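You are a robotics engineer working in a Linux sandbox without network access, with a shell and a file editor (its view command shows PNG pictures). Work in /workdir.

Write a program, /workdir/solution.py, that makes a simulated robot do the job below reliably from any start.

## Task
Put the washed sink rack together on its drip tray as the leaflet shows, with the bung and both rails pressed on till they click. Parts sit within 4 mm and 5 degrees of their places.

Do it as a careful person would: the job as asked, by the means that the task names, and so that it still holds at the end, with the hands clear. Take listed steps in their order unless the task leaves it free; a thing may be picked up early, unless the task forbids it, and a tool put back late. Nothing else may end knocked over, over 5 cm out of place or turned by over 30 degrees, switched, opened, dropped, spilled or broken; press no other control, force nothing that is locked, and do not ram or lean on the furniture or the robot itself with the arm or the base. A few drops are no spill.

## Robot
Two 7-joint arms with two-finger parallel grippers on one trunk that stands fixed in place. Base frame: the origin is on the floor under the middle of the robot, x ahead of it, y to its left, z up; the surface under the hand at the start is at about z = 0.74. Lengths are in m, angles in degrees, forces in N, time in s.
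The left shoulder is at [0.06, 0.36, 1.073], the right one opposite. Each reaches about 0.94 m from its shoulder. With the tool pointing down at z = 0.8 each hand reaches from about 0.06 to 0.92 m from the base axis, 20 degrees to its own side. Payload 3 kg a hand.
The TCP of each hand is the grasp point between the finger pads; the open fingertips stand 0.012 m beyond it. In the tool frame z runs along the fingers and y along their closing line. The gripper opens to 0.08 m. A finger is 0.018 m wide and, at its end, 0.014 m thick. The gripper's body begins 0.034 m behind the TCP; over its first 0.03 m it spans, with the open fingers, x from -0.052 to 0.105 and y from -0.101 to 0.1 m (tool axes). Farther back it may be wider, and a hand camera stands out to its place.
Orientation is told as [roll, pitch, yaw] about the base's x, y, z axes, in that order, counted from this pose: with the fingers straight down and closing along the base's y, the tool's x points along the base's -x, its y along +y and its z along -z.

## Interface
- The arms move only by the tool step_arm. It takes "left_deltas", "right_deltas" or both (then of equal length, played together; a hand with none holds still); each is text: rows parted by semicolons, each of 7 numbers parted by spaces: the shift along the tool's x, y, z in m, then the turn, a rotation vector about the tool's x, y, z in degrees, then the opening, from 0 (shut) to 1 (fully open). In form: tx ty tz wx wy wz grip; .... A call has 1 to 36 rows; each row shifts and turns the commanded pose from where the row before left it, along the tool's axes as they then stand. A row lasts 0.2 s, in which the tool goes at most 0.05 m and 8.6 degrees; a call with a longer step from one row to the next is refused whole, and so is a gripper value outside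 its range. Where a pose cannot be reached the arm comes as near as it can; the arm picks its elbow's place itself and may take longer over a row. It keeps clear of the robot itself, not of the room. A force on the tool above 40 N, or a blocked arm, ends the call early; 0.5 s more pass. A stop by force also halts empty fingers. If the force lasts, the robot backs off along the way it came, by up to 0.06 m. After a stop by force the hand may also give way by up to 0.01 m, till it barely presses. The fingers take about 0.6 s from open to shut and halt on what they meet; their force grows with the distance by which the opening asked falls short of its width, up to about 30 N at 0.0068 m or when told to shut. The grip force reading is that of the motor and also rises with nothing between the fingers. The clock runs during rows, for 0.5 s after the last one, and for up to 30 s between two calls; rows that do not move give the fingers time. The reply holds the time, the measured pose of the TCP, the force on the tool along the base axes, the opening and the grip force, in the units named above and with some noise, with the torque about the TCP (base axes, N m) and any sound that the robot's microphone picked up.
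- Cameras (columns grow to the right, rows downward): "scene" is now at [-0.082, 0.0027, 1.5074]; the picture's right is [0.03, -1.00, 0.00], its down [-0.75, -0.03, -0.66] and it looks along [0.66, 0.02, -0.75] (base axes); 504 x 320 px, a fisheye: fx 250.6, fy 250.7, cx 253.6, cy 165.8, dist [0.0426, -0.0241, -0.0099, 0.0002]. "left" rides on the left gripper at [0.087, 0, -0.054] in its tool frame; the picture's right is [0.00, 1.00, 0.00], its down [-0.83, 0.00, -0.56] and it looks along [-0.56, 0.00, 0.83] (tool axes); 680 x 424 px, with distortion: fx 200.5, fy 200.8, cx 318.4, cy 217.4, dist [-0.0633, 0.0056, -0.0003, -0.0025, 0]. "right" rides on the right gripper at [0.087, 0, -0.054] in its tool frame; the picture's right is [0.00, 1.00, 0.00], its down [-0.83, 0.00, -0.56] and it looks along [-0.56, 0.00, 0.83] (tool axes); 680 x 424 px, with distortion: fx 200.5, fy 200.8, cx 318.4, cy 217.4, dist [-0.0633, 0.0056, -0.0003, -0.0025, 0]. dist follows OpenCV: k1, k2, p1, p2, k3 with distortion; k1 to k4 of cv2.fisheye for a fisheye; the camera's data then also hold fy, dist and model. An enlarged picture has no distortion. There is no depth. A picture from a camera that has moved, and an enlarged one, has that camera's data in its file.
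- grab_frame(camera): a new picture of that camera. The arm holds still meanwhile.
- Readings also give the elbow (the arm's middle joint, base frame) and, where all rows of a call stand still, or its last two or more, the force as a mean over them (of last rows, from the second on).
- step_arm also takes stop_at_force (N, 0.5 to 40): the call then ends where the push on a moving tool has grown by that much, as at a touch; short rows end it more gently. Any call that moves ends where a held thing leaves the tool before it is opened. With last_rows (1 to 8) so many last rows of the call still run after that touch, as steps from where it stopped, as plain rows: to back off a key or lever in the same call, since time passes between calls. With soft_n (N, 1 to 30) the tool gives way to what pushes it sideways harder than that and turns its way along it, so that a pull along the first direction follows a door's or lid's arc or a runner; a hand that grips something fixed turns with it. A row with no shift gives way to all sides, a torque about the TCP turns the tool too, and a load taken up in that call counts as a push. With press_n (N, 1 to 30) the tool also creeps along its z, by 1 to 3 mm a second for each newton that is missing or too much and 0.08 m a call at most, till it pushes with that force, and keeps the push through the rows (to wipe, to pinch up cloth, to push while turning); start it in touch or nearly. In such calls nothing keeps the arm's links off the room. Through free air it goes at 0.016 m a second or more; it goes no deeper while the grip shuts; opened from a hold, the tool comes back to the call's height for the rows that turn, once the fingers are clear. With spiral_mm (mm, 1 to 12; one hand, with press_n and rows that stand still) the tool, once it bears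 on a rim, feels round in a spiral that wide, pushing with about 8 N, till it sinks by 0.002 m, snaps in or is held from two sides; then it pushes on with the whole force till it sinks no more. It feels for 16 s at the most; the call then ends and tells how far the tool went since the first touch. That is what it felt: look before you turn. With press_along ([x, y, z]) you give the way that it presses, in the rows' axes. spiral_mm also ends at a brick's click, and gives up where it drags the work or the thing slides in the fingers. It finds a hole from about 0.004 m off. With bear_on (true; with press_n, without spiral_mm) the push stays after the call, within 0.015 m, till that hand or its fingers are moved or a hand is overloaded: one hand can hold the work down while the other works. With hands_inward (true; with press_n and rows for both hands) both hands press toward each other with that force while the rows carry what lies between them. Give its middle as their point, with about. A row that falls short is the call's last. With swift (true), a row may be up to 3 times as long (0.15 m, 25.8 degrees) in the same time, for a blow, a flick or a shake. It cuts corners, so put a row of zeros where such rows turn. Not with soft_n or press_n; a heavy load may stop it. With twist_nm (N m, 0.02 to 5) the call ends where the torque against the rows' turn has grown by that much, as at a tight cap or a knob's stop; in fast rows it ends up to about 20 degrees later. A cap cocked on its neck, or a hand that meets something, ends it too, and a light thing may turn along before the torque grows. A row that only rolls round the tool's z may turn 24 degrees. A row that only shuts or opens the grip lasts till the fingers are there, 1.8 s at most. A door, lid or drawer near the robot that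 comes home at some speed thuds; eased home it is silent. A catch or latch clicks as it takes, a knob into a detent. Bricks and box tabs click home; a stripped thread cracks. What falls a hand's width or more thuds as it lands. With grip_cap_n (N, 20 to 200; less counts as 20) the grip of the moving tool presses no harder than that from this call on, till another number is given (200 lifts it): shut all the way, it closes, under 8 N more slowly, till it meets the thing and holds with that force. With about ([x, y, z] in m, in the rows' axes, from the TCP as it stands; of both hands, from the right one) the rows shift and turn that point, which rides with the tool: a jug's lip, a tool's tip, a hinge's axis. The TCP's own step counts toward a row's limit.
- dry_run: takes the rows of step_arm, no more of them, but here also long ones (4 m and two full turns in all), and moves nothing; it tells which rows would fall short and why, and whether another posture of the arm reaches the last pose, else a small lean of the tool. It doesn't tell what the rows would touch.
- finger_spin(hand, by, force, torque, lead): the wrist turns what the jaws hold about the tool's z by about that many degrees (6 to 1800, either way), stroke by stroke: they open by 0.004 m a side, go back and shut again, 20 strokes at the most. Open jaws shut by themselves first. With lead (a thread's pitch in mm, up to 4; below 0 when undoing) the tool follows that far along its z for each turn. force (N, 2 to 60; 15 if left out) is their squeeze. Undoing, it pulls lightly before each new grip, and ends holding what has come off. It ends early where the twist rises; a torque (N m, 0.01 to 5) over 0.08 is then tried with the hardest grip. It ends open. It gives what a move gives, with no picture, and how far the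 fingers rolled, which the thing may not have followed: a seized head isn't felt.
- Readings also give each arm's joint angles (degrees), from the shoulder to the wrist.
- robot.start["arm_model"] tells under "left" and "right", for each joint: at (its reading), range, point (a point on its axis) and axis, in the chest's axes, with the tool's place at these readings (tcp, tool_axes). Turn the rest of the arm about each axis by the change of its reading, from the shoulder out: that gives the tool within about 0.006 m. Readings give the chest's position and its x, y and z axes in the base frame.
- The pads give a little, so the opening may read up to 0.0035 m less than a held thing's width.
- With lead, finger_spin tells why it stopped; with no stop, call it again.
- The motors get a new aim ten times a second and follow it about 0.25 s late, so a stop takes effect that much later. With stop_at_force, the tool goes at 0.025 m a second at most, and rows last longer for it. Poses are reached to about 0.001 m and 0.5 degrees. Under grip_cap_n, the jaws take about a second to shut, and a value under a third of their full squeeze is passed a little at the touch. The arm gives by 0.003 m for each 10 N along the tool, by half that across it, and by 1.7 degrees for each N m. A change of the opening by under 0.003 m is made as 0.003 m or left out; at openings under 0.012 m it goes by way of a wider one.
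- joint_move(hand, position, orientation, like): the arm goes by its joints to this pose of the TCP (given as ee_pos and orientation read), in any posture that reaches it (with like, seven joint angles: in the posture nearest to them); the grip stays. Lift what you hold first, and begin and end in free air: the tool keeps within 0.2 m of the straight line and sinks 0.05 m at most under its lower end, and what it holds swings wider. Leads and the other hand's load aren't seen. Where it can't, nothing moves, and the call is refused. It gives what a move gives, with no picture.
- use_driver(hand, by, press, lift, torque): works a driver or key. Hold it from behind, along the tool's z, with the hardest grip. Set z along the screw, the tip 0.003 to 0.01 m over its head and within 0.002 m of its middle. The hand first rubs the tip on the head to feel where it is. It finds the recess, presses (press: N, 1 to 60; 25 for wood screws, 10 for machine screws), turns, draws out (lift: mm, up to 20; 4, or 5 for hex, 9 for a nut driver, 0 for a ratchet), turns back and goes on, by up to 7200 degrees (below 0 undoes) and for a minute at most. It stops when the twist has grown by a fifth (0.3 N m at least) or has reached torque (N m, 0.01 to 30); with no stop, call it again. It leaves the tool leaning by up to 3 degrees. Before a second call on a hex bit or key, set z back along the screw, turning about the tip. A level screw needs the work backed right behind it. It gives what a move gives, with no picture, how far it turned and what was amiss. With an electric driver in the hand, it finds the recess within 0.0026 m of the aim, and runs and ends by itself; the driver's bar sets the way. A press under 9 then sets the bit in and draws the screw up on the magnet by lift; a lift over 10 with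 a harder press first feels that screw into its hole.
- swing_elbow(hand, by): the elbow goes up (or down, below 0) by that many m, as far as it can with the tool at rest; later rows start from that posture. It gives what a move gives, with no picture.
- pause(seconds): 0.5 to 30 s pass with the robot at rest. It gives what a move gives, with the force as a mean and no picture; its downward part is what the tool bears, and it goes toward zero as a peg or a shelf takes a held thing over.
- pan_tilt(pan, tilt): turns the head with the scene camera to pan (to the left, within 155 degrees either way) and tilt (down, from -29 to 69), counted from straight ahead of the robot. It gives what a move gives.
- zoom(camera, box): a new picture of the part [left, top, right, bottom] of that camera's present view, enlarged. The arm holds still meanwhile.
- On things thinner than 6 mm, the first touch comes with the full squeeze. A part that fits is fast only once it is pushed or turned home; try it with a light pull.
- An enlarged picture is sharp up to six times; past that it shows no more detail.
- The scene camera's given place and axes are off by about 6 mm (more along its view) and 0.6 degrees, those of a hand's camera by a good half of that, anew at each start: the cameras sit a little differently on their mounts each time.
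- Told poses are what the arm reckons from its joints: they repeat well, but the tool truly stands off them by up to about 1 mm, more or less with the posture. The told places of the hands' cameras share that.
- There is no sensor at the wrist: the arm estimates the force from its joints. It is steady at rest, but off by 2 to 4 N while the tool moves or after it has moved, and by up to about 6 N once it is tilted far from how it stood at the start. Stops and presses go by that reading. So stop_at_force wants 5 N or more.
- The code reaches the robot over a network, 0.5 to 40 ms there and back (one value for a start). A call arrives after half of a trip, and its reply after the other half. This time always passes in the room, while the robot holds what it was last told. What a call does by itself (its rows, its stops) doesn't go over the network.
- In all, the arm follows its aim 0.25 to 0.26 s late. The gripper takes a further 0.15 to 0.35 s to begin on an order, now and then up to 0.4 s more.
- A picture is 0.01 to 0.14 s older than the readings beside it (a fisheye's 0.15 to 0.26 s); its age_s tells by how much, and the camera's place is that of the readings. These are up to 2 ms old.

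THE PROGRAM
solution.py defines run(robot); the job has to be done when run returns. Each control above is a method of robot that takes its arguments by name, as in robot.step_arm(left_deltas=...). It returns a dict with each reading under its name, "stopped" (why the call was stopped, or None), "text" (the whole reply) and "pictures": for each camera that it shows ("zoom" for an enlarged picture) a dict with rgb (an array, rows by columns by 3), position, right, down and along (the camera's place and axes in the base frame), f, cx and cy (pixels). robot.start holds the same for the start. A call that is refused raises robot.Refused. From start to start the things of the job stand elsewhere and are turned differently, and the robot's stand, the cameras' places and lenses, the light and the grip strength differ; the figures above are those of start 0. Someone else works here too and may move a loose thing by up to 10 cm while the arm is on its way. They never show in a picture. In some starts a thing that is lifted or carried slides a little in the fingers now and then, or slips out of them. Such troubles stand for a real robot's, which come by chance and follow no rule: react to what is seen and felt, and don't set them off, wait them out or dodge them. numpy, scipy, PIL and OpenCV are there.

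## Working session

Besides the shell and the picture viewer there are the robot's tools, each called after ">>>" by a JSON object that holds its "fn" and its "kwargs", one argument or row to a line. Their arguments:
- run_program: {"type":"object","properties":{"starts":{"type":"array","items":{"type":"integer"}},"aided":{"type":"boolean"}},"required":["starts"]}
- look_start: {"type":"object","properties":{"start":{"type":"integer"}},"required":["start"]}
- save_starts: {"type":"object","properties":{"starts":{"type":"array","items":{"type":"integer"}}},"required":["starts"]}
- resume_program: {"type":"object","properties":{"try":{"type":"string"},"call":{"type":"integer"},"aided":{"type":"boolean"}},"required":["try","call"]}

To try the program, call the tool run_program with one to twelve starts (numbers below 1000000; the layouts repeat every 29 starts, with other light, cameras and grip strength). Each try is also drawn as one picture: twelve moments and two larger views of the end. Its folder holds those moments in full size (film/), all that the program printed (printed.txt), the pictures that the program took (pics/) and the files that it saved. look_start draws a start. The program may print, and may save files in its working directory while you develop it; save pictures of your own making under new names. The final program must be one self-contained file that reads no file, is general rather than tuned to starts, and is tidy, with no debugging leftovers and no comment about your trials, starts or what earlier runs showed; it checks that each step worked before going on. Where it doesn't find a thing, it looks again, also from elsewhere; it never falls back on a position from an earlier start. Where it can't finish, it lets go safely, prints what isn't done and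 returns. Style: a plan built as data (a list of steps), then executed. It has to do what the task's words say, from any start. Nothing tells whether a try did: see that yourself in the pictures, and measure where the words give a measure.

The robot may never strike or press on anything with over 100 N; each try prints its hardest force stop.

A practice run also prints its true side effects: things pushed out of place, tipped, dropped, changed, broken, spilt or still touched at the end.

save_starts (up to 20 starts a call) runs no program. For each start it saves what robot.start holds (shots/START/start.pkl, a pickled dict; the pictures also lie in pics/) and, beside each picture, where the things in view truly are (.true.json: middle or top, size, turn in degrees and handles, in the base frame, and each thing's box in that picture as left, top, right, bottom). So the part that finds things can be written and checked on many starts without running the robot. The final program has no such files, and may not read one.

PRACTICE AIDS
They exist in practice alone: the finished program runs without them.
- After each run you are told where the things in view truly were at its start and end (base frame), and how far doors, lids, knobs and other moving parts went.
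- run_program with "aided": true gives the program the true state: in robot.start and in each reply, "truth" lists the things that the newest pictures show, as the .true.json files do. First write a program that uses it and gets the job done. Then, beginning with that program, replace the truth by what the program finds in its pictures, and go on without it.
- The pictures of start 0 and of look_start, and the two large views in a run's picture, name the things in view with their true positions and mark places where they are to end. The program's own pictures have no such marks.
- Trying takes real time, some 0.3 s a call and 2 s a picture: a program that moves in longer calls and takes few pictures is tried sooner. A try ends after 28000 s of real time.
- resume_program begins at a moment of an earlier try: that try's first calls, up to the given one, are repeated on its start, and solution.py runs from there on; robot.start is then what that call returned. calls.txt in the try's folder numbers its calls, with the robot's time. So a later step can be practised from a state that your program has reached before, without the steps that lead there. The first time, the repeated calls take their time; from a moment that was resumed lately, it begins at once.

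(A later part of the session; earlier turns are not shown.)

```bash
cd /workdir; cat src/a_poses.py src/b_shapes.py
```

```text
"""Puts the sink rack together on its drip tray, in the leaflet's order.

Every part has a small solid model. The hand cameras find the parts by colour and
locate them by fitting the models' edges; a part is located once more in the fingers,
together with its seat, just before it goes in. Lengths are in mm, angles in degrees,
and a pose is a 4x4 matrix in the robot's base frame.
"""
import itertools
from dataclasses import dataclass, field

import cv2
import numpy as np
from scipy.optimize import least_squares
from scipy.spatial.transform import Rotation

# ---------------------------------------------------------------------------- poses

X, Y, Z = np.eye(3)
NONE = np.zeros(3)
inv = np.linalg.inv
norm = np.linalg.norm


def twist(six):
    """The pose with this shift and rotation vector."""
    pose = np.eye(4)
    pose[:3, :3] = cv2.Rodrigues(np.radians(np.asarray(six[3:], float)))[0]
    pose[:3, 3] = six[:3]
    return pose


def untwist(pose):
    return np.r_[pose[:3, 3], Rotation.from_matrix(pose[:3, :3]).as_rotvec(degrees=True)]


def shift(x=0.0, y=0.0, z=0.0):
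    return twist([x, y, z, 0, 0, 0])


def spin(axis, degrees, about=NONE):
    return shift(*about) @ twist([0, 0, 0, *(axis * degrees)]) @ shift(*np.negative(about))


def moved(pose, points):
    return np.asarray(points) @ pose[:3, :3].T + pose[:3, 3]


def unit(vectors):
    return vectors / np.maximum(norm(vectors, axis=-1, keepdims=True), 1e-9)


def heading(pose):
    return np.degrees(np.arctan2(pose[1, 0], pose[0, 0]))


def spread_out(points, count):
    """Indices of `count` points that lie far from each other."""
    chosen, gap = [], norm(points - points.mean(0), axis=1)
    for _ in range(min(count, len(points))):
        chosen.append(gap.argmax())
        to_new = norm(points - points[chosen[-1]], axis=1)
        gap = to_new if len(chosen) == 1 else np.minimum(gap, to_new)
    return np.array(chosen)


def box_gaps(points, boxes):
    """Signed distance from each point to each box (rows of low corner, high corner)."""
    over = np.maximum(boxes[:, :3] - points[:, None], points[:, None] - boxes[:, 3:])
    return norm(np.maximum(over, 0), axis=2) + np.minimum(over.max(2), 0)


def behind_boxes(points, eye, boxes, pose, grow):
    """Which points the boxes, grown a little and placed at `pose`, hide from `eye`."""
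    local = moved(inv(pose), points)
    ray = moved(inv(pose), eye) - local
    ray[np.abs(ray) < 1e-6] = 1e-6
    low = (boxes[:, :3] - grow - local[:, None]) / ray[:, None]
    high = (boxes[:, 3:] + grow - local[:, None]) / ray[:, None]
    enter, leave = np.minimum(low, high).max(2), np.maximum(low, high).min(2)
    return ((enter < leave) & (leave > 0) & (enter < 1)).any(1)


DOWN = spin(Y, 180)
HALF_TURN = spin(Z, 180)

# --------------------------------------------------------------------------- shapes
# A shape's origin is the middle of its foot (a rod's: of its axis), x runs along it.

TABLE = 740.0
TRAY_FLOOR, POCKET_TOP = 4.0, 15.6
LEFT_POCKET, RIGHT_POCKET = (0, 148), (0, -82.05)
HOLDER_POCKET, DRAIN = (45, -139.1), (-60, -139.1)
END_HEIGHT, NOTCH_PITCH, NOTCH_DEPTH, NOTCH_BACK = 50.0, 26.0, 11.0, 6.5
RAIL_HEIGHT, ROD_HALF, ROD_RADIUS = 14.0, 121.0, 5.0
REST_PITCH, BLOCK_PITCH = 32.0, 40.0


class Shape:
    """Edges that a camera can see, and boxes that hide things and take up room."""

    def __init__(self, colour, spacing=3.0):
        self.colour, self.spacing = colour, spacing
        self.rows, self.boxes = [], []

    def line(self, start, end, face, other_face, radius=0.0):
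        """An edge between two faces, given by their normals."""
        start, way = np.array(start, float), np.subtract(end, start)
        count = max(2, int(norm(way) / self.spacing))
        for share in (np.arange(count) + 1) / (count + 1):
            self.rows.append(np.r_[start + share * way, unit(way), face, other_face, radius])

    def tube(self, start, end, radius):
        """The two outlines of a cylinder."""
        for side in (1, -1):
            self.line(start, end, NONE, NONE, side * radius)

    def ring(self, centre, radius, cap, outward, axis=Z, count=24):
        """A round edge; `cap` and `outward` give the signs of its two faces' normals."""
        for angle in np.arange(count) * 2 * np.pi / count:
            spoke = np.cos(angle) * Y + np.sin(angle) * np.cross(axis, Y)
            self.rows.append(np.r_[centre + radius * spoke, np.cross(axis, spoke),
                                   cap * axis, outward * spoke, 0])

    def frame(self, centre, half_x, half_y, cap, outward, corner=0.0):
        """A level rectangle of edges."""
        for side in (1, -1):
            for along, across, length, width in ((X, Y, half_x, half_y), (Y, X, half_y, half_x)):
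                middle, arm = centre + side * width * across, (length - corner) * along
                self.line(middle - arm, middle + arm, cap * Z, outward * side * across)

    def posts(self, half_x, half_y, top):
        for i, j in itertools.product((1, -1), repeat=2):
            self.line((i * half_x, j * half_y, 0), (i * half_x, j * half_y, top), i * X, j * Y)

    def box(self, xs, ys, zs):
        self.boxes.append([min(xs), min(ys), min(zs), max(xs), max(ys), max(zs)])

    def block(self, half_x, half_y, top):
        self.frame(top * Z, half_x, half_y, 1, 1)
        self.frame(NONE, half_x, half_y, -1, 1)
        self.posts(half_x, half_y, top)
        self.box((-half_x, half_x), (-half_y, half_y), (0, top))

    def pocket(self, centre, half_x, half_y, wall, top, corner=1.0):
        """Four walls round an opening."""
        x, y = centre
        self.frame(np.r_[x, y, top], half_x, half_y, 1, -1, corner)
        self.frame(np.r_[x, y, top], half_x + wall, half_y + wall, 1, 1, corner)
        for side in (1, -1):
            self.box((x + side * half_x, x + side * (half_x + wall)), (y - half_y, y + half_y), (0, top))
            self.box((x - half_x, x + half_x), (y + side * half_y, y + side * (half_y + wall)), (0, top))

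    def finish(self):
        rows, self.boxes = np.array(self.rows), np.array(self.boxes, float)
        self.points, self.tangents, self.radii = rows[:, :3], rows[:, 3:6], rows[:, 12]
        self.faces = rows[:, 6:12].reshape(-1, 2, 3)
        clouds = []
        for box in self.boxes:
            axes = [np.linspace(a, b, 2 + int((b - a) / (5 if b - a < 260 else 10)))
                    for a, b in zip(box[:3], box[3:])]
            clouds.append(np.stack(np.meshgrid(*axes), -1).reshape(-1, 3))
        cloud = np.concatenate(clouds)
        self.cloud = cloud[box_gaps(cloud, self.boxes).min(1) > -0.01]
        self.low, self.high = self.cloud.min(0), self.cloud.max(0)
        self.middle = (self.low + self.high) / 2
        self.corners = np.array(list(itertools.product(*zip(self.low, self.high))))
        inner = self.cloud - np.clip((self.cloud - self.middle) * 0.3, -3, 3)
        self.probes = inner[spread_out(inner, 28)]
        return self


def tray_shape():
    shape = Shape("white", 5)
    shape.pocket((0, 0), 108.05, 173.05, 4.05, 17.5, corner=14)
    shape.box((-108, 108), (-173, 173), (0, TRAY_FLOOR))
    shape.spacing = 4
    shape.pocket(LEFT_POCKET, 98.65, 12.6, 3.8, POCKET_TOP)
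    shape.pocket(RIGHT_POCKET, 98.65, 12.6, 3.8, POCKET_TOP)
    shape.pocket(HOLDER_POCKET, 35.6, 25.6, 2.85, POCKET_TOP)
    shape.ring(np.r_[DRAIN, POCKET_TOP], 14, 1, 1)
    shape.ring(np.r_[DRAIN, POCKET_TOP], 9.4, 1, -1)
    shape.box(np.add(DRAIN[0], (-10, 10)), np.add(DRAIN[1], (-10, 10)), (0, POCKET_TOP))
    return shape


def end_shape():
    """Its notches are open toward +y."""
    shape, top, floor = Shape("blue"), END_HEIGHT - 0.3, END_HEIGHT - NOTCH_DEPTH
    length, side, back = 97.9, 11.9, -NOTCH_BACK
    shape.frame(NONE, length, side, -1, 1)
    shape.posts(length, side, top)
    shape.line((-length, -side, top), (length, -side, top), Z, -Y)
    shape.box((-length, length), (-side, side), (0, floor))
    shape.box((-length, length), (-side, back), (floor, top))
    cuts = [-length, *(i * NOTCH_PITCH + half for i in range(-3, 4) for half in (-5.5, 5.5)), length]
    for a, b in zip(cuts[::2], cuts[1::2]):
        shape.line((a, side, top), (b, side, top), Z, Y)
        shape.box((a, b), (-side, side), (floor, top))
    for a, b in zip(cuts[1::2], cuts[2::2]):
        shape.line((a, back, top), (b, back, top), Z, Y)
        shape.line((a, side, floor), (b, side, floor), Z, Y)
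        for x, face in ((a, X), (b, -X)):
            shape.line((x, back, top), (x, side, top), Z, face)
            shape.line((x, side, floor), (x, side, top), Y, face)
    for way in (1, -1):
        shape.line((way * length, -side, top), (way * length, side, top), Z, way * X)
        shape.tube((way * 91, 0, top), (way * 91, 0, top + 8), 3.35)
        shape.ring(np.r_[way * 91, 0, top], 3.35, 0, 1, count=12)
        shape.box((way * 88.6, way * 93.4), (-2.4, 2.4), (top, top + 10))
    return shape


def rail_shape():
    shape = Shape("blue")
    shape.block(100, 12.03, RAIL_HEIGHT)
    for x, radius in ((91, 3.7), (-91, 3.7), (39, 3.33), (-39, 3.33)):
        shape.ring(np.r_[x, 0, RAIL_HEIGHT], radius, 1, 0, count=20)
    return shape


def holder_shape():
    shape = Shape("blue")
    shape.pocket((0, 0), 32, 22, 3, 89.2, corner=5)
    shape.frame(NONE, 35, 25, -1, 1, corner=5)
    shape.box((-32, 32), (-22, 22), (0, 3))
    for i, j in itertools.product((1, -1), repeat=2):
        shape.tube((i * 30, j * 20, 2), (i * 30, j * 20, 86), 5)
    return shape


def divider_shape():
    shape = Shape("white")
    shape.block(31, 1.6, 104.2)
    shape.block(1.6, 21.1, 77.3)
    return shape


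def bung_shape():
    shape = Shape("red", 1.5)
    shape.ring(25 * Z, 11, 1, 0, count=32)
    shape.ring(22.8 * Z, 13, 1, 1, count=32)
    shape.ring(8.7 * Z, 13, -1, 1, count=32)
    shape.ring(0.5 * Z, 8.7, -1, 1)
    shape.tube(8.7 * Z, 22.8 * Z, 13)
    shape.tube(1 * Z, 8 * Z, 8.85)
    for half_x, half_y in ((12, 5), (9.2, 9.2), (5, 12)):
        shape.box((-half_x, half_x), (-half_y, half_y), (8.7, 24.5))
    shape.box((-6, 6), (-6, 6), (0, 8.7))
    return shape


def hoop_shape():
    shape = Shape("steel", 2)
    shape.tube((-29, 0, 65), (29, 0, 65), 2.97)
    shape.box((-35, 35), (-2.1, 2.1), (62.9, 67.1))
    for way in (1, -1):
        shape.tube((way * 39, 0, 1), (way * 39, 0, 55), 2.97)
        shape.box((way * 36.9, way * 41.1), (-2.1, 2.1), (0, 61))
    return shape


def rod_shape():
    shape = Shape("steel")
    shape.tube(-ROD_HALF * X, ROD_HALF * X, ROD_RADIUS)
    for way in (1, -1):
        shape.ring(way * (ROD_HALF - 0.2) * X, ROD_RADIUS, way, 1, axis=X, count=32)
    for half_y, half_z in ((4.6, 1.9), (1.9, 4.6)):
        shape.box((-ROD_HALF, ROD_HALF), (-half_y, half_y), (-half_z, half_z))
    return shape


def block_shape():
    """The wooden block that the hoops stand in."""
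    shape = Shape("wood")
    shape.block(55, 35, 15.5)
    return shape


def rest_shape():
    """The notched wooden rest that the rods lie on."""
    shape = Shape("wood", 4)
    cuts = [-124, *(i * REST_PITCH + half for i in range(-3, 4) for half in (-5.4, 5.4)), 124]
    for y in (80, -80):
        shape.frame(y * Y, 124, 10, 0, 1)
        shape.box((-124, 124), (y - 10, y + 10), (0, 14))
        for a, b in zip(cuts[::2], cuts[1::2]):
            shape.frame(np.r_[(a + b) / 2, y, 18.7], (b - a) / 2, 10, 1, 1)
            shape.box((a, b), (y - 10, y + 10), (14, 18.7))
    shape.box((-10, 10), (-70, 70), (0, 5.5))
    return shape


def leaflet_shape():
    shape = Shape("white", 6)
    shape.line((0, -210, 0), (0, 210, 0), -X, NONE)
    for y in (210, -210):
        shape.line((0, y, 0), (0, y, 200), -X, NONE)
    shape.box((0, 2), (-210, 210), (0, 270))
    return shape


SHAPES = {make.__name__.removesuffix("_shape"): make().finish() for make in (
    tray_shape, end_shape, rail_shape, holder_shape, divider_shape, bung_shape,
    hoop_shape, rod_shape, block_shape, rest_shape, leaflet_shape)}

HAND_BODY = np.array([
    [-20, -100, -48, 20, 100, -35], [-30, -102, -112, 30, 102, -48], [-62, -62, -280, 62, 62, -112],
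    [-55, -18, -88, -28, 18, -46], [72, -14, -88, 110, 14, -50], [25, -6, -105, 75, 6, -66]], float)


def finger_boxes(opening):
    """The room that the fingers take up, in the tool's frame."""
    boxes = []
    for half_x, inner, outer, low, high in ((9, 0, 14.3, -9, 11), (11, 4, 20, -17, -9), (12.5, 8, 25.5, -35, -17)):
        boxes.append([-half_x, opening / 2 + inner, low, half_x, opening / 2 + outer, high])
        boxes.append([-half_x, -opening / 2 - outer, low, half_x, -opening / 2 - inner, high])
    return np.array(boxes)


@dataclass(eq=False)
class Thing:
    kind: str
    pose: np.ndarray
    seat: str = None

    @property
    def shape(self):
        return SHAPES[self.kind]

    @property
    def middle(self):
        return moved(self.pose, self.shape.middle)

    @property
    def corners(self):
        return moved(self.pose, self.shape.corners)

    @property
    def cloud(self):
        return moved(self.pose, self.shape.cloud)
```

```bash
cd /workdir; cat src/c_seeing.py dev/t_see.py dev/base.py dev/summ.py dev/mont.py
```

```text
# --------------------------------------------------------------------------- seeing

class Picture:
    """An undistorted picture of a hand's camera."""

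    def __init__(self, shot, arm):
        self.rgb = cv2.GaussianBlur(shot["rgb"].astype(np.float32), (0, 0), 0.9)
        self.focus, self.centre = shot["f"], np.array([shot["cx"], shot["cy"]])
        self.size = np.array(self.rgb.shape[1::-1])
        self.arm, self.tool, self.opening = arm, arm.pose, arm.opening
        self.maps = {}

    @property
    def camera(self):
        return self.tool @ self.arm.mount

    def pixels(self, points):
        local = moved(inv(self.camera), points)
        return self.centre + self.focus * local[..., :2] / np.maximum(local[..., 2:], 1.0)

    def inside(self, pixels, margin=0):
        return ((pixels >= margin) & (pixels <= self.size - 1 - margin)).all(-1)

    def lookup(self, image, points, outside, *channel):
        pixels = self.pixels(points)
        column, row = np.moveaxis(np.clip(pixels + 0.5, 0, self.size - 1).astype(int), -1, 0)
        return np.where(self.inside(pixels), image[(row, column, *channel)], outside)

    def behind_hand(self, points):
        boxes = np.r_[HAND_BODY[:1], finger_boxes(self.opening)]
        return behind_boxes(points, self.camera[:3, 3], boxes, self.tool, 2.5)

    def hand_mask(self):
        mask = np.zeros(self.rgb.shape[:2], np.uint8)
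        for box in np.r_[HAND_BODY[:1], finger_boxes(self.opening)]:
            corners = list(itertools.product(*zip(box[:3] - 2, box[3:] + 2)))
            outline = self.pixels(moved(self.tool, corners)).astype(np.int32)
            cv2.fillConvexPoly(mask, cv2.convexHull(outline), 1)
        return mask > 0

    def tint(self, colour):
        """How well each pixel fits a colour, judged against the table's; 0.5 on the hand."""
        if colour not in self.maps:
            logs = np.log((self.rgb + 6) / (self.arm.table_colour + 6))
            red, blue, light = logs[..., 0] - logs[..., 1], logs[..., 2] - logs[..., 1], logs[..., 1]
            cold = blue - red
            margins = {"blue": [(cold - 0.8) / 0.1],
                       "red": [(red - 0.35) / 0.06],
                       "wood": [(-cold - 0.12) / 0.04, (0.3 - red) / 0.05, (light - 0.05) / 0.1],
                       "white": [(cold - 0.18) / 0.04, (0.8 - cold) / 0.06, (light - 0.2) / 0.1],
                       "steel": [(cold - 0.2) / 0.05, (0.8 - cold) / 0.06]}[colour]
            fits = 0.5 + 0.5 * np.tanh(np.min(margins, axis=0))
            self.maps[colour] = np.where(self.hand_mask(), 0.5, fits).astype(np.float32)
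        return self.maps[colour]

    def edge_map(self, blur):
        """Nearness to an edge, for eight directions of it."""
        if blur not in self.maps:
            slope_x, slope_y = (cv2.Sobel(self.rgb, -1, *order) / 8 for order in ((1, 0), (0, 1)))
            whole, layers = np.sqrt((slope_x ** 2 + slope_y ** 2).sum(2)), []
            disc = cv2.getStructuringElement(cv2.MORPH_ELLIPSE, (2 * blur - 1,) * 2)
            for angle in np.arange(8) * np.pi / 8:
                slope = norm(slope_y * np.cos(angle) - slope_x * np.sin(angle), axis=2)
                strength = (slope / (whole + 1e-3)) ** 6 * slope ** 2 / (slope ** 2 + (4 * np.median(whole)) ** 2)
                layers.append(cv2.GaussianBlur(cv2.dilate(strength, disc), (0, 0), blur / 2))
            self.maps[blur] = np.dstack(layers)
        return self.maps[blur]


def model_edges(thing, picture, others):
    """The thing's edge points that the picture should show, and the way across each."""
    shape, eye, turn = thing.shape, picture.camera[:3, 3], thing.pose[:3, :3]
    points, along = moved(thing.pose, shape.points), shape.tangents @ turn.T
    across = np.cross(along, points - eye)
    apart = np.maximum(norm(across, axis=1), 2 * np.abs(shape.radii) + 1e-6)
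    across = unit(across)
    points = points + across * (shape.radii / np.sqrt(1 - (shape.radii / apart) ** 2))[:, None]
    sight = unit(eye - points)
    facing = ((shape.faces @ turn.T) * sight[:, None]).sum(2).max(1) > 0.1
    seen = (facing | (shape.radii != 0)) & picture.inside(picture.pixels(points), 5)
    seen &= np.abs((along * sight).sum(1)) < 0.96
    seen[seen] = ~picture.behind_hand(points[seen])
    for other in [thing] + [other for other in others if other is not thing]:
        if seen.any():
            grow = -0.3 if other is thing else 0.7
            bounds = np.r_[other.shape.low, other.shape.high][None]
            near = seen.copy()
            near[seen] = behind_boxes(points[seen], eye, bounds, other.pose, 1)
            seen[near] = ~behind_boxes(points[near], eye, other.shape.boxes, other.pose, grow)
    return points[seen], along[seen], across[seen]


def edge_offers(picture, points, along, across, reach):
    """For each point the strongest edges within `reach` across it: offsets, weights, mm per pixel."""
    pixels = picture.pixels(points)
    tangent = unit(picture.pixels(points + 0.1 * along) - pixels)
    normal = tangent[:, ::-1] * (1, -1)
    scale = ((picture.pixels(points + 0.1 * across) - pixels) * normal).sum(1) / 0.1
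    normal, scale = normal * np.sign(scale)[:, None], np.abs(scale)
    span = np.minimum(reach * scale + 2, 90)
    steps = int(np.clip(2 * span.max(), 8, 70))
    ticks = np.arange(-steps, steps + 1) * (span / steps)[:, None]
    profile = 0
    for aside in (-2, -1, 0, 1, 2):
        at = pixels[:, None] + ticks[..., None] * normal[:, None] + aside * tangent[:, None]
        profile = profile + cv2.remap(picture.rgb, at.astype(np.float32), None, cv2.INTER_CUBIC,
                                      borderMode=cv2.BORDER_REPLICATE) / 5
    tick = (span / steps)[:, None]
    slope = norm(profile[:, 2:] - profile[:, :-2], axis=2) / (2 * tick)
    before, peak, after = slope[:, :-2], slope[:, 1:-1], slope[:, 2:]
    where = ticks[:, 2:-2] + tick * (before - after) / (2 * np.minimum(before - 2 * peak + after, -1e-6))
    floor = np.clip(3 * np.quantile(slope, 0.25), 1.2, 3.0)
    weight = np.where((peak > before) & (peak >= after), peak ** 2 / (peak ** 2 + (1.3 * floor) ** 2), 0)
    weight *= (peak > floor) * (0.7 + 0.3 * peak / peak.max(1, keepdims=True).clip(1e-6))
    best = np.argsort(-weight, axis=1)[:, :8]
    return np.take_along_axis(where, best, 1) / scale[:, None], np.take_along_axis(weight, best, 1), 1 / scale


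@dataclass
class Fit:
    """A pose, the share of the model's edges that the pictures bear out, and how firmly."""
    pose: np.ndarray
    support: float = 0.0
    count: int = 0
    firmness: np.ndarray = field(default_factory=lambda: np.zeros((6, 6)))


def best_shift(slopes, offsets, weights, spread, reach):
    """Searches all over `spread` for the move that puts the most points on edges."""
    random = np.random.default_rng(0)
    some = random.permutation(len(slopes))[:400]
    slopes, offsets, weights = slopes[some], offsets[some], weights[some]
    grid, rows = np.linspace(-reach, reach, 121), np.arange(len(some))
    travel = np.sqrt((slopes ** 2).mean(0)) + 1e-9
    moves = random.uniform(-2.2, 2.2, (4000, 6)) * spread
    moves[0] = 0
    for blur in np.geomspace(max(reach / 7, 0.5), 0.3, 5):
        table = (weights[..., None] * np.exp(-0.5 * ((grid - offsets[..., None]) / blur) ** 2)).max(1)
        table[:, [0, -1]] = 0
        cells = np.clip((moves @ slopes.T + reach) * 60 / reach + 0.5, 0, 120).astype(int)
        scores = table[rows, cells].mean(1) - 0.004 * ((moves / spread) ** 2).sum(1)
        best = moves[np.argsort(-scores)[:60]]
        noise = random.normal(size=(1440, 6)) * np.minimum(0.5 * blur / travel, 0.5 * spread)
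        moves = np.r_[best, np.repeat(best, 24, axis=0) + noise]
    return best[0]


def fit(thing, pictures, spread, others=(), about=None):
    """Fits the thing's edges to the pictures, from a pose that is off by about `spread`.

    `spread` holds three shifts and three turns in the frame `about` (the thing's own if not given).
    """
    about = thing.pose if about is None else about
    spread = np.maximum(spread, 1e-3)
    swing = np.radians(spread[3:].max()) * norm(thing.corners - about[:3, 3], axis=1).max()
    move, result = np.zeros(6), Fit(thing.pose)
    rest = [other for other in others if other is not thing]
    wide = np.clip(2.5 * np.hypot(spread[:3].max(), swing), 2, 16)
    for stage, reach in enumerate((wide, 2.0, 1.2)):
        trial, parts = Thing(thing.kind, about @ twist(move) @ inv(about) @ thing.pose), []
        for picture in pictures:
            points, along, across = model_edges(trial, picture, rest)
            if len(points):
                way = across @ about[:3, :3]
                slopes = np.c_[way, np.radians(np.cross(moved(inv(about), points) - move[:3], way))]
                parts.append((slopes, *edge_offers(picture, points, along, across, reach)))
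        if sum(len(part[0]) for part in parts) < 12:
            return Fit(thing.pose)
        slopes, offsets, weights, pixel = map(np.concatenate, zip(*parts))
        if stage == 0:
            move = best_shift(slopes, offsets, weights, spread, reach)
            continue
        step = np.zeros(6)
        for blur in (0.6, 0.5, 0.4, 0.3) if stage == 1 else (0.35, 0.3, 0.25, 0.25):
            blur = np.hypot(blur, 0.45 * pixel)
            near = weights * np.exp(-0.5 * ((offsets - (slopes @ step)[:, None]) / blur[:, None]) ** 2)
            total = near.sum(1) + 1e-9
            trust = total / (total + 0.25) / (1.0 + (2 * pixel) ** 2)
            firmness = (slopes.T * trust) @ slopes
            pull = (slopes.T * trust) @ ((near * offsets).sum(1) / total)
            step = np.linalg.solve(firmness + np.diag(spread ** -2.0), pull - move / spread ** 2)
        move = move + step
        result = Fit(about @ twist(move) @ inv(about) @ thing.pose, np.minimum(total, 1).mean(), len(total), firmness)
    return result


def colour_share(thing, pictures, others=()):
    """How much of the thing's place shows its colour, where nothing else is in the way."""
    shares = []
    for picture in pictures:
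        points = moved(thing.pose, thing.shape.probes)
        seen = picture.inside(picture.pixels(points)) & ~picture.behind_hand(points)
        for other in others:
            if other is not thing:
                seen &= ~behind_boxes(points, picture.camera[:3, 3], other.shape.boxes, other.pose, 0)
        shares.extend(picture.lookup(picture.tint(thing.shape.colour), points[seen], 0))
    return np.mean(shares) if len(shares) else 0.0


def likely_poses(kind, pictures, area, stance, turns, count):
    """The poses in `area` (x range, y range) that fit the kind's colour and edges best."""
    shape = SHAPES[kind]
    axes = [np.arange(low, high, 4.0) for low, high in area]
    places = np.stack(np.meshgrid(*axes, [0.0]), -1).reshape(-1, 3)
    core = moved(stance, shape.cloud[norm(shape.cloud - shape.middle, axis=1).argmin()])
    stance = shift(-core[0], -core[1]) @ stance
    tints = [cv2.dilate(picture.tint(shape.colour), np.ones((5, 5))) for picture in pictures]
    hits = np.array([picture.lookup(tint, places + core[2] * Z, -1) for picture, tint in zip(pictures, tints)])
    places = places[(hits.max(0) > 0.6) & (np.where(hits < 0, 0.5, hits).mean(0) > 0.4)]
    if not len(places):
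        return []
    poses = np.array([spin(Z, turn) @ stance for turn in turns])
    colour = np.array([np.mean([picture.lookup(picture.tint(shape.colour), places[:, None] + moved(pose, shape.probes),
                                               0.5).mean(1) for picture in pictures], axis=0) for pose in poses])
    order = np.argsort(-colour.ravel())[:5000]
    turn_of, place_of = np.unravel_index(order, colour.shape)
    poses, colour = poses[turn_of], colour.ravel()[order]
    poses[:, :3, 3] += places[place_of]
    some = spread_out(shape.points, 90)
    rotate = poses[:, :3, :3].transpose(0, 2, 1)
    points, along = shape.points[some] @ rotate + poses[:, None, :3, 3], shape.tangents[some] @ rotate
    total, seen = 0, 1e-6
    for picture in pictures:
        sight = picture.camera[:3, 3] - points
        facing = np.max([((shape.faces[some, i] @ rotate) * sight).sum(2) for i in (0, 1)], axis=0) >= 0
        outline = points - unit(np.cross(along, sight)) * shape.radii[some, None]
        way = picture.pixels(outline + along) - picture.pixels(outline)
        direction = np.round(np.arctan2(way[..., 1], way[..., 0]) * 8 / np.pi).astype(int) % 8
        blur = int(np.clip(2.2 * picture.focus / np.median(norm(sight, axis=2)), 2, 8))
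        total = total + (facing * picture.lookup(picture.edge_map(blur), outline, 0.3, direction)).sum(1)
        seen = seen + facing.sum(1)
    chosen, marks = [], shape.probes[:4]
    for index in np.argsort(-(colour + total / seen))[:1500]:
        if all(norm(moved(poses[index], marks) - moved(pose, marks), axis=1).max() > 9 for pose in chosen):
            chosen.append(poses[index])
            if len(chosen) == count:
                break
    return chosen
import sys,glob,json,time
exec(''.join(open(f'src/{n}.py').read() for n in('a_poses','b_shapes','c_seeing')))
np.set_printoptions(precision=2,suppress=True,linewidth=160)
MOUNT=np.eye(4); MOUNT[:3,:3]=np.array([[0,1,0],[-.8269,0,-.5624],[-.5624,0,.8269]]).T; MOUNT[:3,3]=86.6,0,-53.5
class A: pass
def load(fn,arm):
    j=json.load(open(fn[:-4]+'.json')); j['rgb']=cv2.imread(fn)[:,:,::-1]
    C=np.eye(4); C[:3,:3]=np.array([j['right'],j['down'],j['along']]).T; C[:3,3]=np.array(j['position'])*1000
    arm.pose=C@inv(MOUNT); arm.opening=80; return Picture(j,arm)
if __name__=='__main__':
  import pickle
  for run,pk,n in(('005_start0','fit0',15),('007_start8','fit1',27)):
    M,objs,D,_=pickle.load(open(f'dev/{pk}.pkl','rb'))
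    arms={h:A() for h in M}
    for h,m in M.items(): arms[h].mount=MOUNT@twist(np.r_[m[:3]*1000,np.degrees(m[3:6])])
    pics=[load(f,arms['right' if i<n else 'left']) for i,f in enumerate(sorted(glob.glob(f'runs/{run}/pics/*zoom.png')))]
    things=[Thing(k,shift(*p[:3]*1000)@spin(Z,np.degrees(p[5]))) for k,p in objs]
    for h in arms:
        L=[np.median(p.rgb.reshape(-1,3),0) for p in pics if p.arm is arms[h]]; L=np.array(L); arms[h].table_colour=np.median(L[L[:,0]>1.2*L[:,2]],0); print(h,arms[h].table_colour)
    for t in things[:13]:
        v=[]
        for p in pics:
            P=moved(t.pose,t.shape.probes); ok=p.inside(p.pixels(P))&~p.behind_hand(P)
            for o in things:
                if o is not t: ok&=~behind_boxes(P,p.camera[:3,3],o.shape.boxes,o.pose,1)
            uv=p.pixels(P[ok]).astype(int); l=np.log((p.rgb[uv[:,1],uv[:,0]]+6)/(p.arm.table_colour+6)); v.append(np.c_[l[:,0]-l[:,1],l[:,2]-l[:,0],l[:,1]])
        v=np.concatenate(v); t0=time.time(); f=fit(t,[p for p in pics if p.arm is arms['right']] if t.kind not in('rod','rest') else pics[n:],[2,2,0,0,0,1],things)
        print(t.kind,'red',np.quantile(v[:,0],[.1,.5,.9]),'cold',np.quantile(v[:,1],[.1,.5,.9]),'light',np.quantile(v[:,2],[.1,.5,.9]),'share %.2f'%colour_share(t,pics,things),'fit %.2f'%f.support,f.count,untwist(inv(t.pose)@f.pose)[[0,1,5]],'%.1fs'%(time.time()-t0))
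import numpy as np, cv2, pickle
from scipy.spatial.transform import Rotation as Rot
R0=np.diag([-1.,1,-1])
def ori(r=0,p=0,y=0): return Rot.from_euler('xyz',[r,p,y],degrees=True).as_matrix()@R0
class Bot:
    def __init__(s,robot):
        s.r=robot; s.last=dict(robot.start); s.grip={'left':1.,'right':1.}; s.n=0
    def upd(s,r):
        s.last.update(r); return r
    def pose(s,h):
        return np.array(s.last[h+'_ee_pos']),ori(*s.last[h+'_orientation'])
    def rows(s,p,R,p1,R1,g,step=.04,ang=7.5):
        rv=Rot.from_matrix(R.T@R1).as_rotvec()
        n=int(max(1,np.ceil(np.linalg.norm(p1-p)/step),np.ceil(np.degrees(np.linalg.norm(rv))/ang)))
        out=[]
        for i in range(n):
            Ri=R@Rot.from_rotvec(rv*i/n).as_matrix()
            out.append(list(Ri.T@(p1-p)/n)+list(np.degrees(rv)/n)+[g])
        return out
    def go(s,h,p1,R1=None,g=None,step=.04,**kw):
        p,R=s.pose(h)
        if R1 is None: R1=R
        if g is not None: s.grip[h]=g
        rows=s.rows(p,R,np.array(p1,float),R1,s.grip[h],step)
        for i in range(0,len(rows),36):
            t=';'.join(' '.join('%.5f'%v for v in r) for r in rows[i:i+36])
            r=s.upd(s.r.step_arm(**{h+'_deltas':t},**kw))
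        print('go',h,np.round(p1,4),'->',r[h+'_ee_pos'],r[h+'_orientation'],r[h+'_force'],r[h+'_opening'],r['stopped'],list(r['pictures']),r['t'])
        return r
    def zoom_at(s,h,P,mag):
        pic=s.r.grab_frame(camera=h)['pictures'][h] if False else None
        p,R=s.pose(h)
        c=p+R@np.array([.087,0,-.054])
        A=R@np.array([[0,1,0],[-.8266,0,-.5629],[-.5629,0,.8266]]).T
        q=A.T@(np.array(P)-c); x=q[:2]/q[2]; r2=x@x
        x=x*(1-.0633*r2+.0056*r2*r2)
        u,v=318.4+200.5*x[0],217.4+200.8*x[1]
        w,hh=340/mag,212/mag
        u=np.clip(u,w,680-w);v=np.clip(v,hh,424-hh)
        r=s.r.zoom(camera=h,box=[int(u-w),int(v-hh),int(u+w),int(v+hh)])
        return r['pictures']['zoom']
    def view(s,h,P,d,roll=0,pitch=0,yaw=0,mags=(2,),off=(0,0)):
        R=ori(roll,pitch,yaw)
        al=R@np.array([-.5629,0,.8266])
        c=np.array(P)-al*d
        p=c-R@np.array([.087,0,-.054])
        s.go(h,p,R)
        for m in mags: s.zoom_at(h,P,m)
import json,glob,sys
for s in range(29):
    T={}
    try:
        for c in ('scene','right','left'):
            for t in json.load(open(f'shots/{s}/pics/000_{c}.true.json'))['things']:
                T[(t['name'],tuple(t['centre']))]=t
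    except FileNotFoundError: continue
    print('start',s)
    by={}
    for (n,c),t in T.items(): by.setdefault(n,[]).append(t)
    for n,l in sorted(by.items()):
        if n=='rack rod':
            l.sort(key=lambda t:t['centre'][0]); print('  ',n,len(l),l[0]['centre'],l[-1]['centre'],l[0]['yaw'],l[0]['size'])
        else: print('  ',n,[(t['centre'],t['yaw'],t['tilt']) for t in l], l[0]['size'])
import sys,cv2,numpy as np
# usage: mont.py out cols [r180] files...
out=sys.argv[1]; cols=int(sys.argv[2]); fs=sys.argv[3:]
rot=False; sc=1
while fs[0] in('r180',) or fs[0].startswith('x='):
    if fs[0]=='r180': rot=True
    else: sc=float(fs[0][2:])
    fs=fs[1:]
ims=[cv2.imread(f) for f in fs]
if rot: ims=[cv2.rotate(i,cv2.ROTATE_180) for i in ims]
if sc!=1: ims=[cv2.resize(i,None,fx=sc,fy=sc,interpolation=cv2.INTER_AREA if sc<1 else cv2.INTER_CUBIC) for i in ims]
H=max(i.shape[0] for i in ims);W=max(i.shape[1] for i in ims)
rows=(len(ims)+cols-1)//cols
M=np.zeros((rows*H,cols*W,3),np.uint8)
for k,i in enumerate(ims):
    y,x=k//cols*H,k%cols*W
    M[y:y+i.shape[0],x:x+i.shape[1]]=i
    cv2.putText(M,fs[k].split('/')[-1][:22],(x+3,y+14),0,.45,(0,255,255),1)
cv2.imwrite(out,M)
```

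```bash
cd /workdir; python3 dev/summ.py | head -60; cat shots/0/pics/000_scene.true.json | head -60; ls runs/007_start8/pics | head -5; cat runs/007_start8/pics/$(ls runs/007_start8/pics | grep zoom.json | head -1); cat start0/pics/000_left.json
```

```text
start 0
   chopstick holder [([0.743, -0.258, 0.785], -93.0, 0)] [0.05, 0.07, 0.09]
   clamp rail [([0.546, 0.204, 0.747], -3.0, 0), ([0.608, 0.033, 0.747], 9.0, 0)] [0.024, 0.2, 0.014]
   cross divider [([0.717, -0.366, 0.792], -99.0, 0)] [0.042, 0.062, 0.105]
   drain bung [([0.589, -0.198, 0.752], -76.0, 0)] [0.026, 0.026, 0.025]
   plate hoop [([0.936, -0.243, 0.778], -83.0, 0), ([0.941, -0.283, 0.778], -83.0, 0)] [0.006, 0.084, 0.068]
   rack end [([0.783, -0.142, 0.77], -88.0, 0), ([0.785, -0.186, 0.77], 90.0, 0)] [0.024, 0.196, 0.06]
   rack rod 7 [0.691, 0.464, 0.759] [0.877, 0.416, 0.759] 166.0 [0.01, 0.01, 0.242]
start 1
   chopstick holder [([0.593, -0.251, 0.785], -113.0, 0)] [0.05, 0.07, 0.09]
   clamp rail [([0.613, 0.265, 0.747], 0.0, 0), ([0.557, 0.019, 0.747], -10.0, 0)] [0.024, 0.2, 0.014]
   cross divider [([0.585, -0.34, 0.792], -66.0, 0)] [0.042, 0.062, 0.105]
   drain bung [([0.711, -0.242, 0.752], -98.0, 0)] [0.026, 0.026, 0.025]
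   plate hoop [([0.841, -0.303, 0.778], -87.0, 0), ([0.843, -0.343, 0.778], -87.0, 0)] [0.006, 0.084, 0.068]
   rack end [([0.819, -0.124, 0.77], -83.0, 0), ([0.777, -0.189, 0.77], 94.0, 0)] [0.024, 0.196, 0.06]
   rack rod 7 [0.715, 0.458, 0.759] [0.906, 0.472, 0.759] -176.0 [0.01, 0.01, 0.242]
start 2
   chopstick holder [([0.699, -0.202, 0.785], -96.0, 0)] [0.05, 0.07, 0.09]
   clamp rail [([0.6, 0.2, 0.747], -4.0, 0), ([0.598, -0.044, 0.747], 14.0, 0)] [0.024, 0.2, 0.014]
   cross divider [([0.575, -0.262, 0.792], -68.0, 0)] [0.042, 0.062, 0.105]
   drain bung [([0.562, -0.188, 0.752], -115.0, 0)] [0.026, 0.026, 0.025]
   plate hoop [([0.841, -0.287, 0.778], -71.0, 0), ([0.854, -0.325, 0.778], -71.0, 0)] [0.006, 0.084, 0.068]
   rack end [([0.776, -0.121, 0.77], -98.0, 0), ([0.858, -0.207, 0.77], 86.0, 0)] [0.024, 0.196, 0.06]
   rack rod 7 [0.693, 0.475, 0.759] [0.882, 0.439, 0.759] 169.0 [0.01, 0.01, 0.242]
start 3
   chopstick holder [([0.822, -0.263, 0.785], -96.0, 0)] [0.05, 0.07, 0.09]
   clamp rail [([0.586, 0.214, 0.747], 2.0, 0), ([0.607, -0.002, 0.747], -15.0, 0)] [0.024, 0.2, 0.014]
   cross divider [([0.645, -0.33, 0.792], -94.0, 0)] [0.042, 0.062, 0.105]
   drain bung [([0.548, -0.169, 0.752], -116.0, 0)] [0.026, 0.026, 0.025]
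   plate hoop [([0.93, -0.276, 0.778], -90.0, 0), ([0.931, -0.316, 0.778], -90.0, 0)] [0.006, 0.084, 0.068]
   rack end [([0.763, -0.118, 0.77], -80.0, 0), ([0.773, -0.19, 0.77], 93.0, 0)] [0.024, 0.196, 0.06]
   rack rod 7 [0.686, 0.433, 0.759] [0.877, 0.413, 0.759] 174.0 [0.01, 0.01, 0.242]
start 4
   chopstick holder [([0.594, -0.269, 0.785], -116.0, 0)] [0.05, 0.07, 0.09]
   clamp rail [([0.561, 0.219, 0.747], 3.0, 0), ([0.575, -0.015, 0.747], 12.0, 0)] [0.024, 0.2, 0.014]
   cross divider [([0.652, -0.363, 0.792], -83.0, 0)] [0.042, 0.062, 0.105]
   drain bung [([0.755, -0.232, 0.752], -56.0, 0)] [0.026, 0.026, 0.025]
   plate hoop [([0.834, -0.296, 0.778], -92.0, 0), ([0.833, -0.336, 0.778], -92.0, 0)] [0.006, 0.084, 0.068]
   rack end [([0.841, -0.12, 0.77], -97.0, 0), ([0.796, -0.179, 0.77], 90.0, 0)] [0.024, 0.196, 0.06]
   rack rod 7 [0.705, 0.442, 0.759] [0.895, 0.474, 0.759] -170.0 [0.01, 0.01, 0.242]
start 5
   chopstick holder [([0.647, -0.266, 0.785], -91.0, 0)] [0.05, 0.07, 0.09]
   clamp rail [([0.541, 0.132, 0.747], 2.0, 0), ([0.6, -0.041, 0.747], 2.0, 0)] [0.024, 0.2, 0.014]
   cross divider [([0.648, -0.361, 0.792], -73.0, 0)] [0.042, 0.062, 0.105]
   drain bung [([0.613, -0.189, 0.752], -98.0, 0)] [0.026, 0.026, 0.025]
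   plate hoop [([0.828, -0.284, 0.778], -110.0, 0), ([0.815, -0.321, 0.778], -110.0, 0)] [0.006, 0.084, 0.068]
   rack end [([0.8, -0.13, 0.77], -100.0, 0), ([0.783, -0.192, 0.77], 87.0, 0)] [0.024, 0.196, 0.06]
   rack rod 7 [0.709, 0.51, 0.759] [0.889, 0.444, 0.759] 160.0 [0.01, 0.01, 0.242]
start 6
   chopstick holder [([0.696, -0.262, 0.785], -100.0, 0)] [0.05, 0.07, 0.09]
   clamp rail [([0.586, 0.258, 0.747], -13.0, 0), ([0.579, 0.037, 0.747], 1.0, 0)] [0.024, 0.2, 0.014]
   cross divider [([0.624, -0.352, 0.792], -109.0, 0)] [0.042, 0.062, 0.105]
   drain bung [([0.605, -0.185, 0.752], -95.0, 0)] [0.026, 0.026, 0.025]
   plate hoop [([0.859, -0.292, 0.778], -114.0, 0), ([0.843, -0.329, 0.778], -114.0, 0)] [0.006, 0.084, 0.068]
   rack end [([0.746, -0.122, 0.77], -95.0, 0), ([0.814, -0.193, 0.77], 93.0, 0)] [0.024, 0.196, 0.06]
   rack rod 7 [0.714, 0.443, 0.759] [0.905, 0.426, 0.759] 175.0 [0.01, 0.01, 0.242]
start 7
   chopstick holder [([0.729, -0.259, 0.785], -87.0, 0)] [0.05, 0.07, 0.09]
   clamp rail [([0.587, 0.231, 0.747], 16.0, 0), ([0.581, -0.019, 0.747], -15.0, 0)] [0.024, 0.2, 0.014]
   cross divider [([0.608, -0.303, 0.792], -108.0, 0)] [0.042, 0.062, 0.105]
{"time_s": 0.0, "things": [{"name": "rack end", "centre": [0.783, -0.142, 0.77], "size": [0.024, 0.196, 0.06], "yaw": -88.0, "tilt": 0, "foot_top_z": [0.74, 0.8], "box": [288, 114, 298, 150]}, {"name": "rack end", "centre": [0.785, -0.186, 0.77], "size": [0.024, 0.196, 0.06], "yaw": 90.0, "tilt": 0, "foot_top_z": [0.74, 0.8], "box": [297, 114, 308, 151]}, {"name": "rack rod", "centre": [0.691, 0.464, 0.759], "size": [0.01, 0.01, 0.242], "yaw": 166.0, "tilt": 90, "foot_top_z": [0.754, 0.764], "box": [138, 139, 182, 151]}, {"name": "rack rod", "centre": [0.722, 0.456, 0.759], "size": [0.01, 0.01, 0.242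], "yaw": 166.0, "tilt": 90, "foot_top_z": [0.754, 0.764], "box": [141, 134, 186, 146]}, {"name": "rack rod", "centre": [0.753, 0.448, 0.759], "size": [0.01, 0.01, 0.242], "yaw": 166.0, "tilt": 90, "foot_top_z": [0.754, 0.764], "box": [144, 131, 188, 143]}, {"name": "rack rod", "centre": [0.784, 0.44, 0.759], "size": [0.01, 0.01, 0.242], "yaw": 166.0, "tilt": 90, "foot_top_z": [0.754, 0.764], "box": [148, 125, 192, 138]}, {"name": "rack rod", "centre": [0.815, 0.432, 0.759], "size": [0.01, 0.01, 0.242], "yaw": 166.0, "tilt": 90, "foot_top_z": [0.754, 0.764], "box": [151, 122, 194, 134]}, {"name": "rack rod", "centre": [0.846, 0.424, 0.759], "size": [0.01, 0.01, 0.242], "yaw": 166.0, "tilt": 90, "foot_top_z": [0.754, 0.764], "box": [155, 118, 197, 129]}, {"name": "rack rod", "centre": [0.877, 0.416, 0.759], "size": [0.01, 0.01, 0.242], "yaw": 166.0, "tilt": 90, "foot_top_z": [0.754, 0.764], "box": [158, 114, 200, 125]}, {"name": "plate hoop", "centre": [0.936, -0.243, 0.778], "size": [0.006, 0.084, 0.068], "yaw": -83.0, "tilt": 0, "foot_top_z": [0.744, 0.812]}, {"name": "plate hoop", "centre": [0.941, -0.283, 0.778], "size": [0.006, 0.084, 0.068], "yaw": -83.0, "tilt": 0, "foot_top_z": [0.744, 0.812]}, {"name": "chopstick holder", "centre": [0.743, -0.258, 0.785], "size": [0.05, 0.07, 0.09], "yaw": -93.0, "tilt": 0, "foot_top_z": [0.74, 0.83], "box": [312, 122, 328, 148]}, {"name": "cross divider", "centre": [0.717, -0.366, 0.792], "size": [0.042, 0.062, 0.105], "yaw": -99.0, "tilt": 0, "foot_top_z": [0.74, 0.845], "box": [337, 125, 351, 152]}, {"name": "drain bung", "centre": [0.589, -0.198, 0.752], "size": [0.026, 0.026, 0.025], "yaw": -76.0, "tilt": 0, "foot_top_z": [0.74, 0.765]}, {"name": "clamp rail", "centre": [0.546, 0.204, 0.747], "size": [0.024, 0.2, 0.014], "yaw":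 -3.0, "tilt": 0, "foot_top_z": [0.74, 0.754], "box": [185, 168, 236, 179]}, {"name": "clamp rail", "centre": [0.608, 0.033, 0.747], "size": [0.024, 0.2, 0.014], "yaw": 9.0, "tilt": 0, "foot_top_z": [0.74, 0.754], "box": [228, 157, 278, 168]}]}000_left.json
000_left.png
000_right.json
000_right.png
000_scene.json
{"position": [0.6244, 0.0295, 0.965], "right": [0.0033, 1.0, 0.0029], "down": [0.8735, -0.0044, 0.4867], "along": [0.4867, 0.0009, -0.8735], "f": 372.9, "cx": 337.6, "cy": 212.2, "age_s": 0.118}{"position": [0.4537, 0.2932, 1.1201], "right": [0.0006, 1.0, -0.0002], "down": [0.8262, -0.0003, 0.5633], "along": [0.5633, -0.0006, -0.8262], "f": 200.5, "cx": 318.4, "cy": 217.4, "fy": 200.8, "dist": [-0.0633, 0.0056, -0.0003, -0.0025, 0], "model": "radial", "age_s": 0.026}
```

View /workdir/start0/pics/000_scene.png

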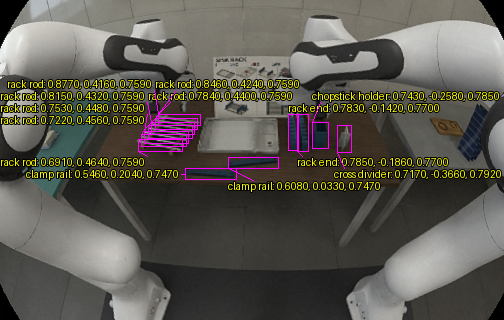

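```bash
cd /workdir; ls pics runs/005_start0 runs/007_start8; python3 dev/mont.py /tmp/m.png 4 r180 x=0.6 $(ls runs/007_start8/pics/*zoom.png | sed -n '1,40p' | awk 'NR%2==1')
```

```text
pics:
f_003_zoom.png
f_005_zoom.png
f_008_zoom.png
f_010_zoom.png
f_013_zoom.png
f_015_zoom.png
f_017_zoom.png
f_019_zoom.png
f_022_zoom.png
f_024_zoom.png
f_026_zoom.png
f_029_zoom.png
f_031_zoom.png
f_033_zoom.png
f_036_zoom.png
f_040_zoom.png
f_042_zoom.png
f_044_zoom.png
f_047_zoom.png
f_049_zoom.png
g_00.png
g_01.png
g_02.png
g_03.png
g_04.png
g_05.png
g_06.png
g_07.png
g_08.png
g_09.png
g_10.png
g_11.png
g_12.png
g_13.png
g_14.png
g_15.png
g_16.png
g_17.png
g_18.png
g_19.png
g_20.png
g_21.png
g_22.png
g_23.png
g_24.png
g_25.png
g_26.png
g_27.png
g_28.png
g_29.png
g_30.png
g_31.png
g_32.png
g_33.png
g_34.png
g_35.png
g_36.png
g_37.png
m.png
m2.png
m3.png

runs/005_start0:
calls.txt
film
film.png
pics
printed.txt
solution.py

runs/007_start8:
calls.txt
film
film.png
pics
printed.txt
solution.py
```

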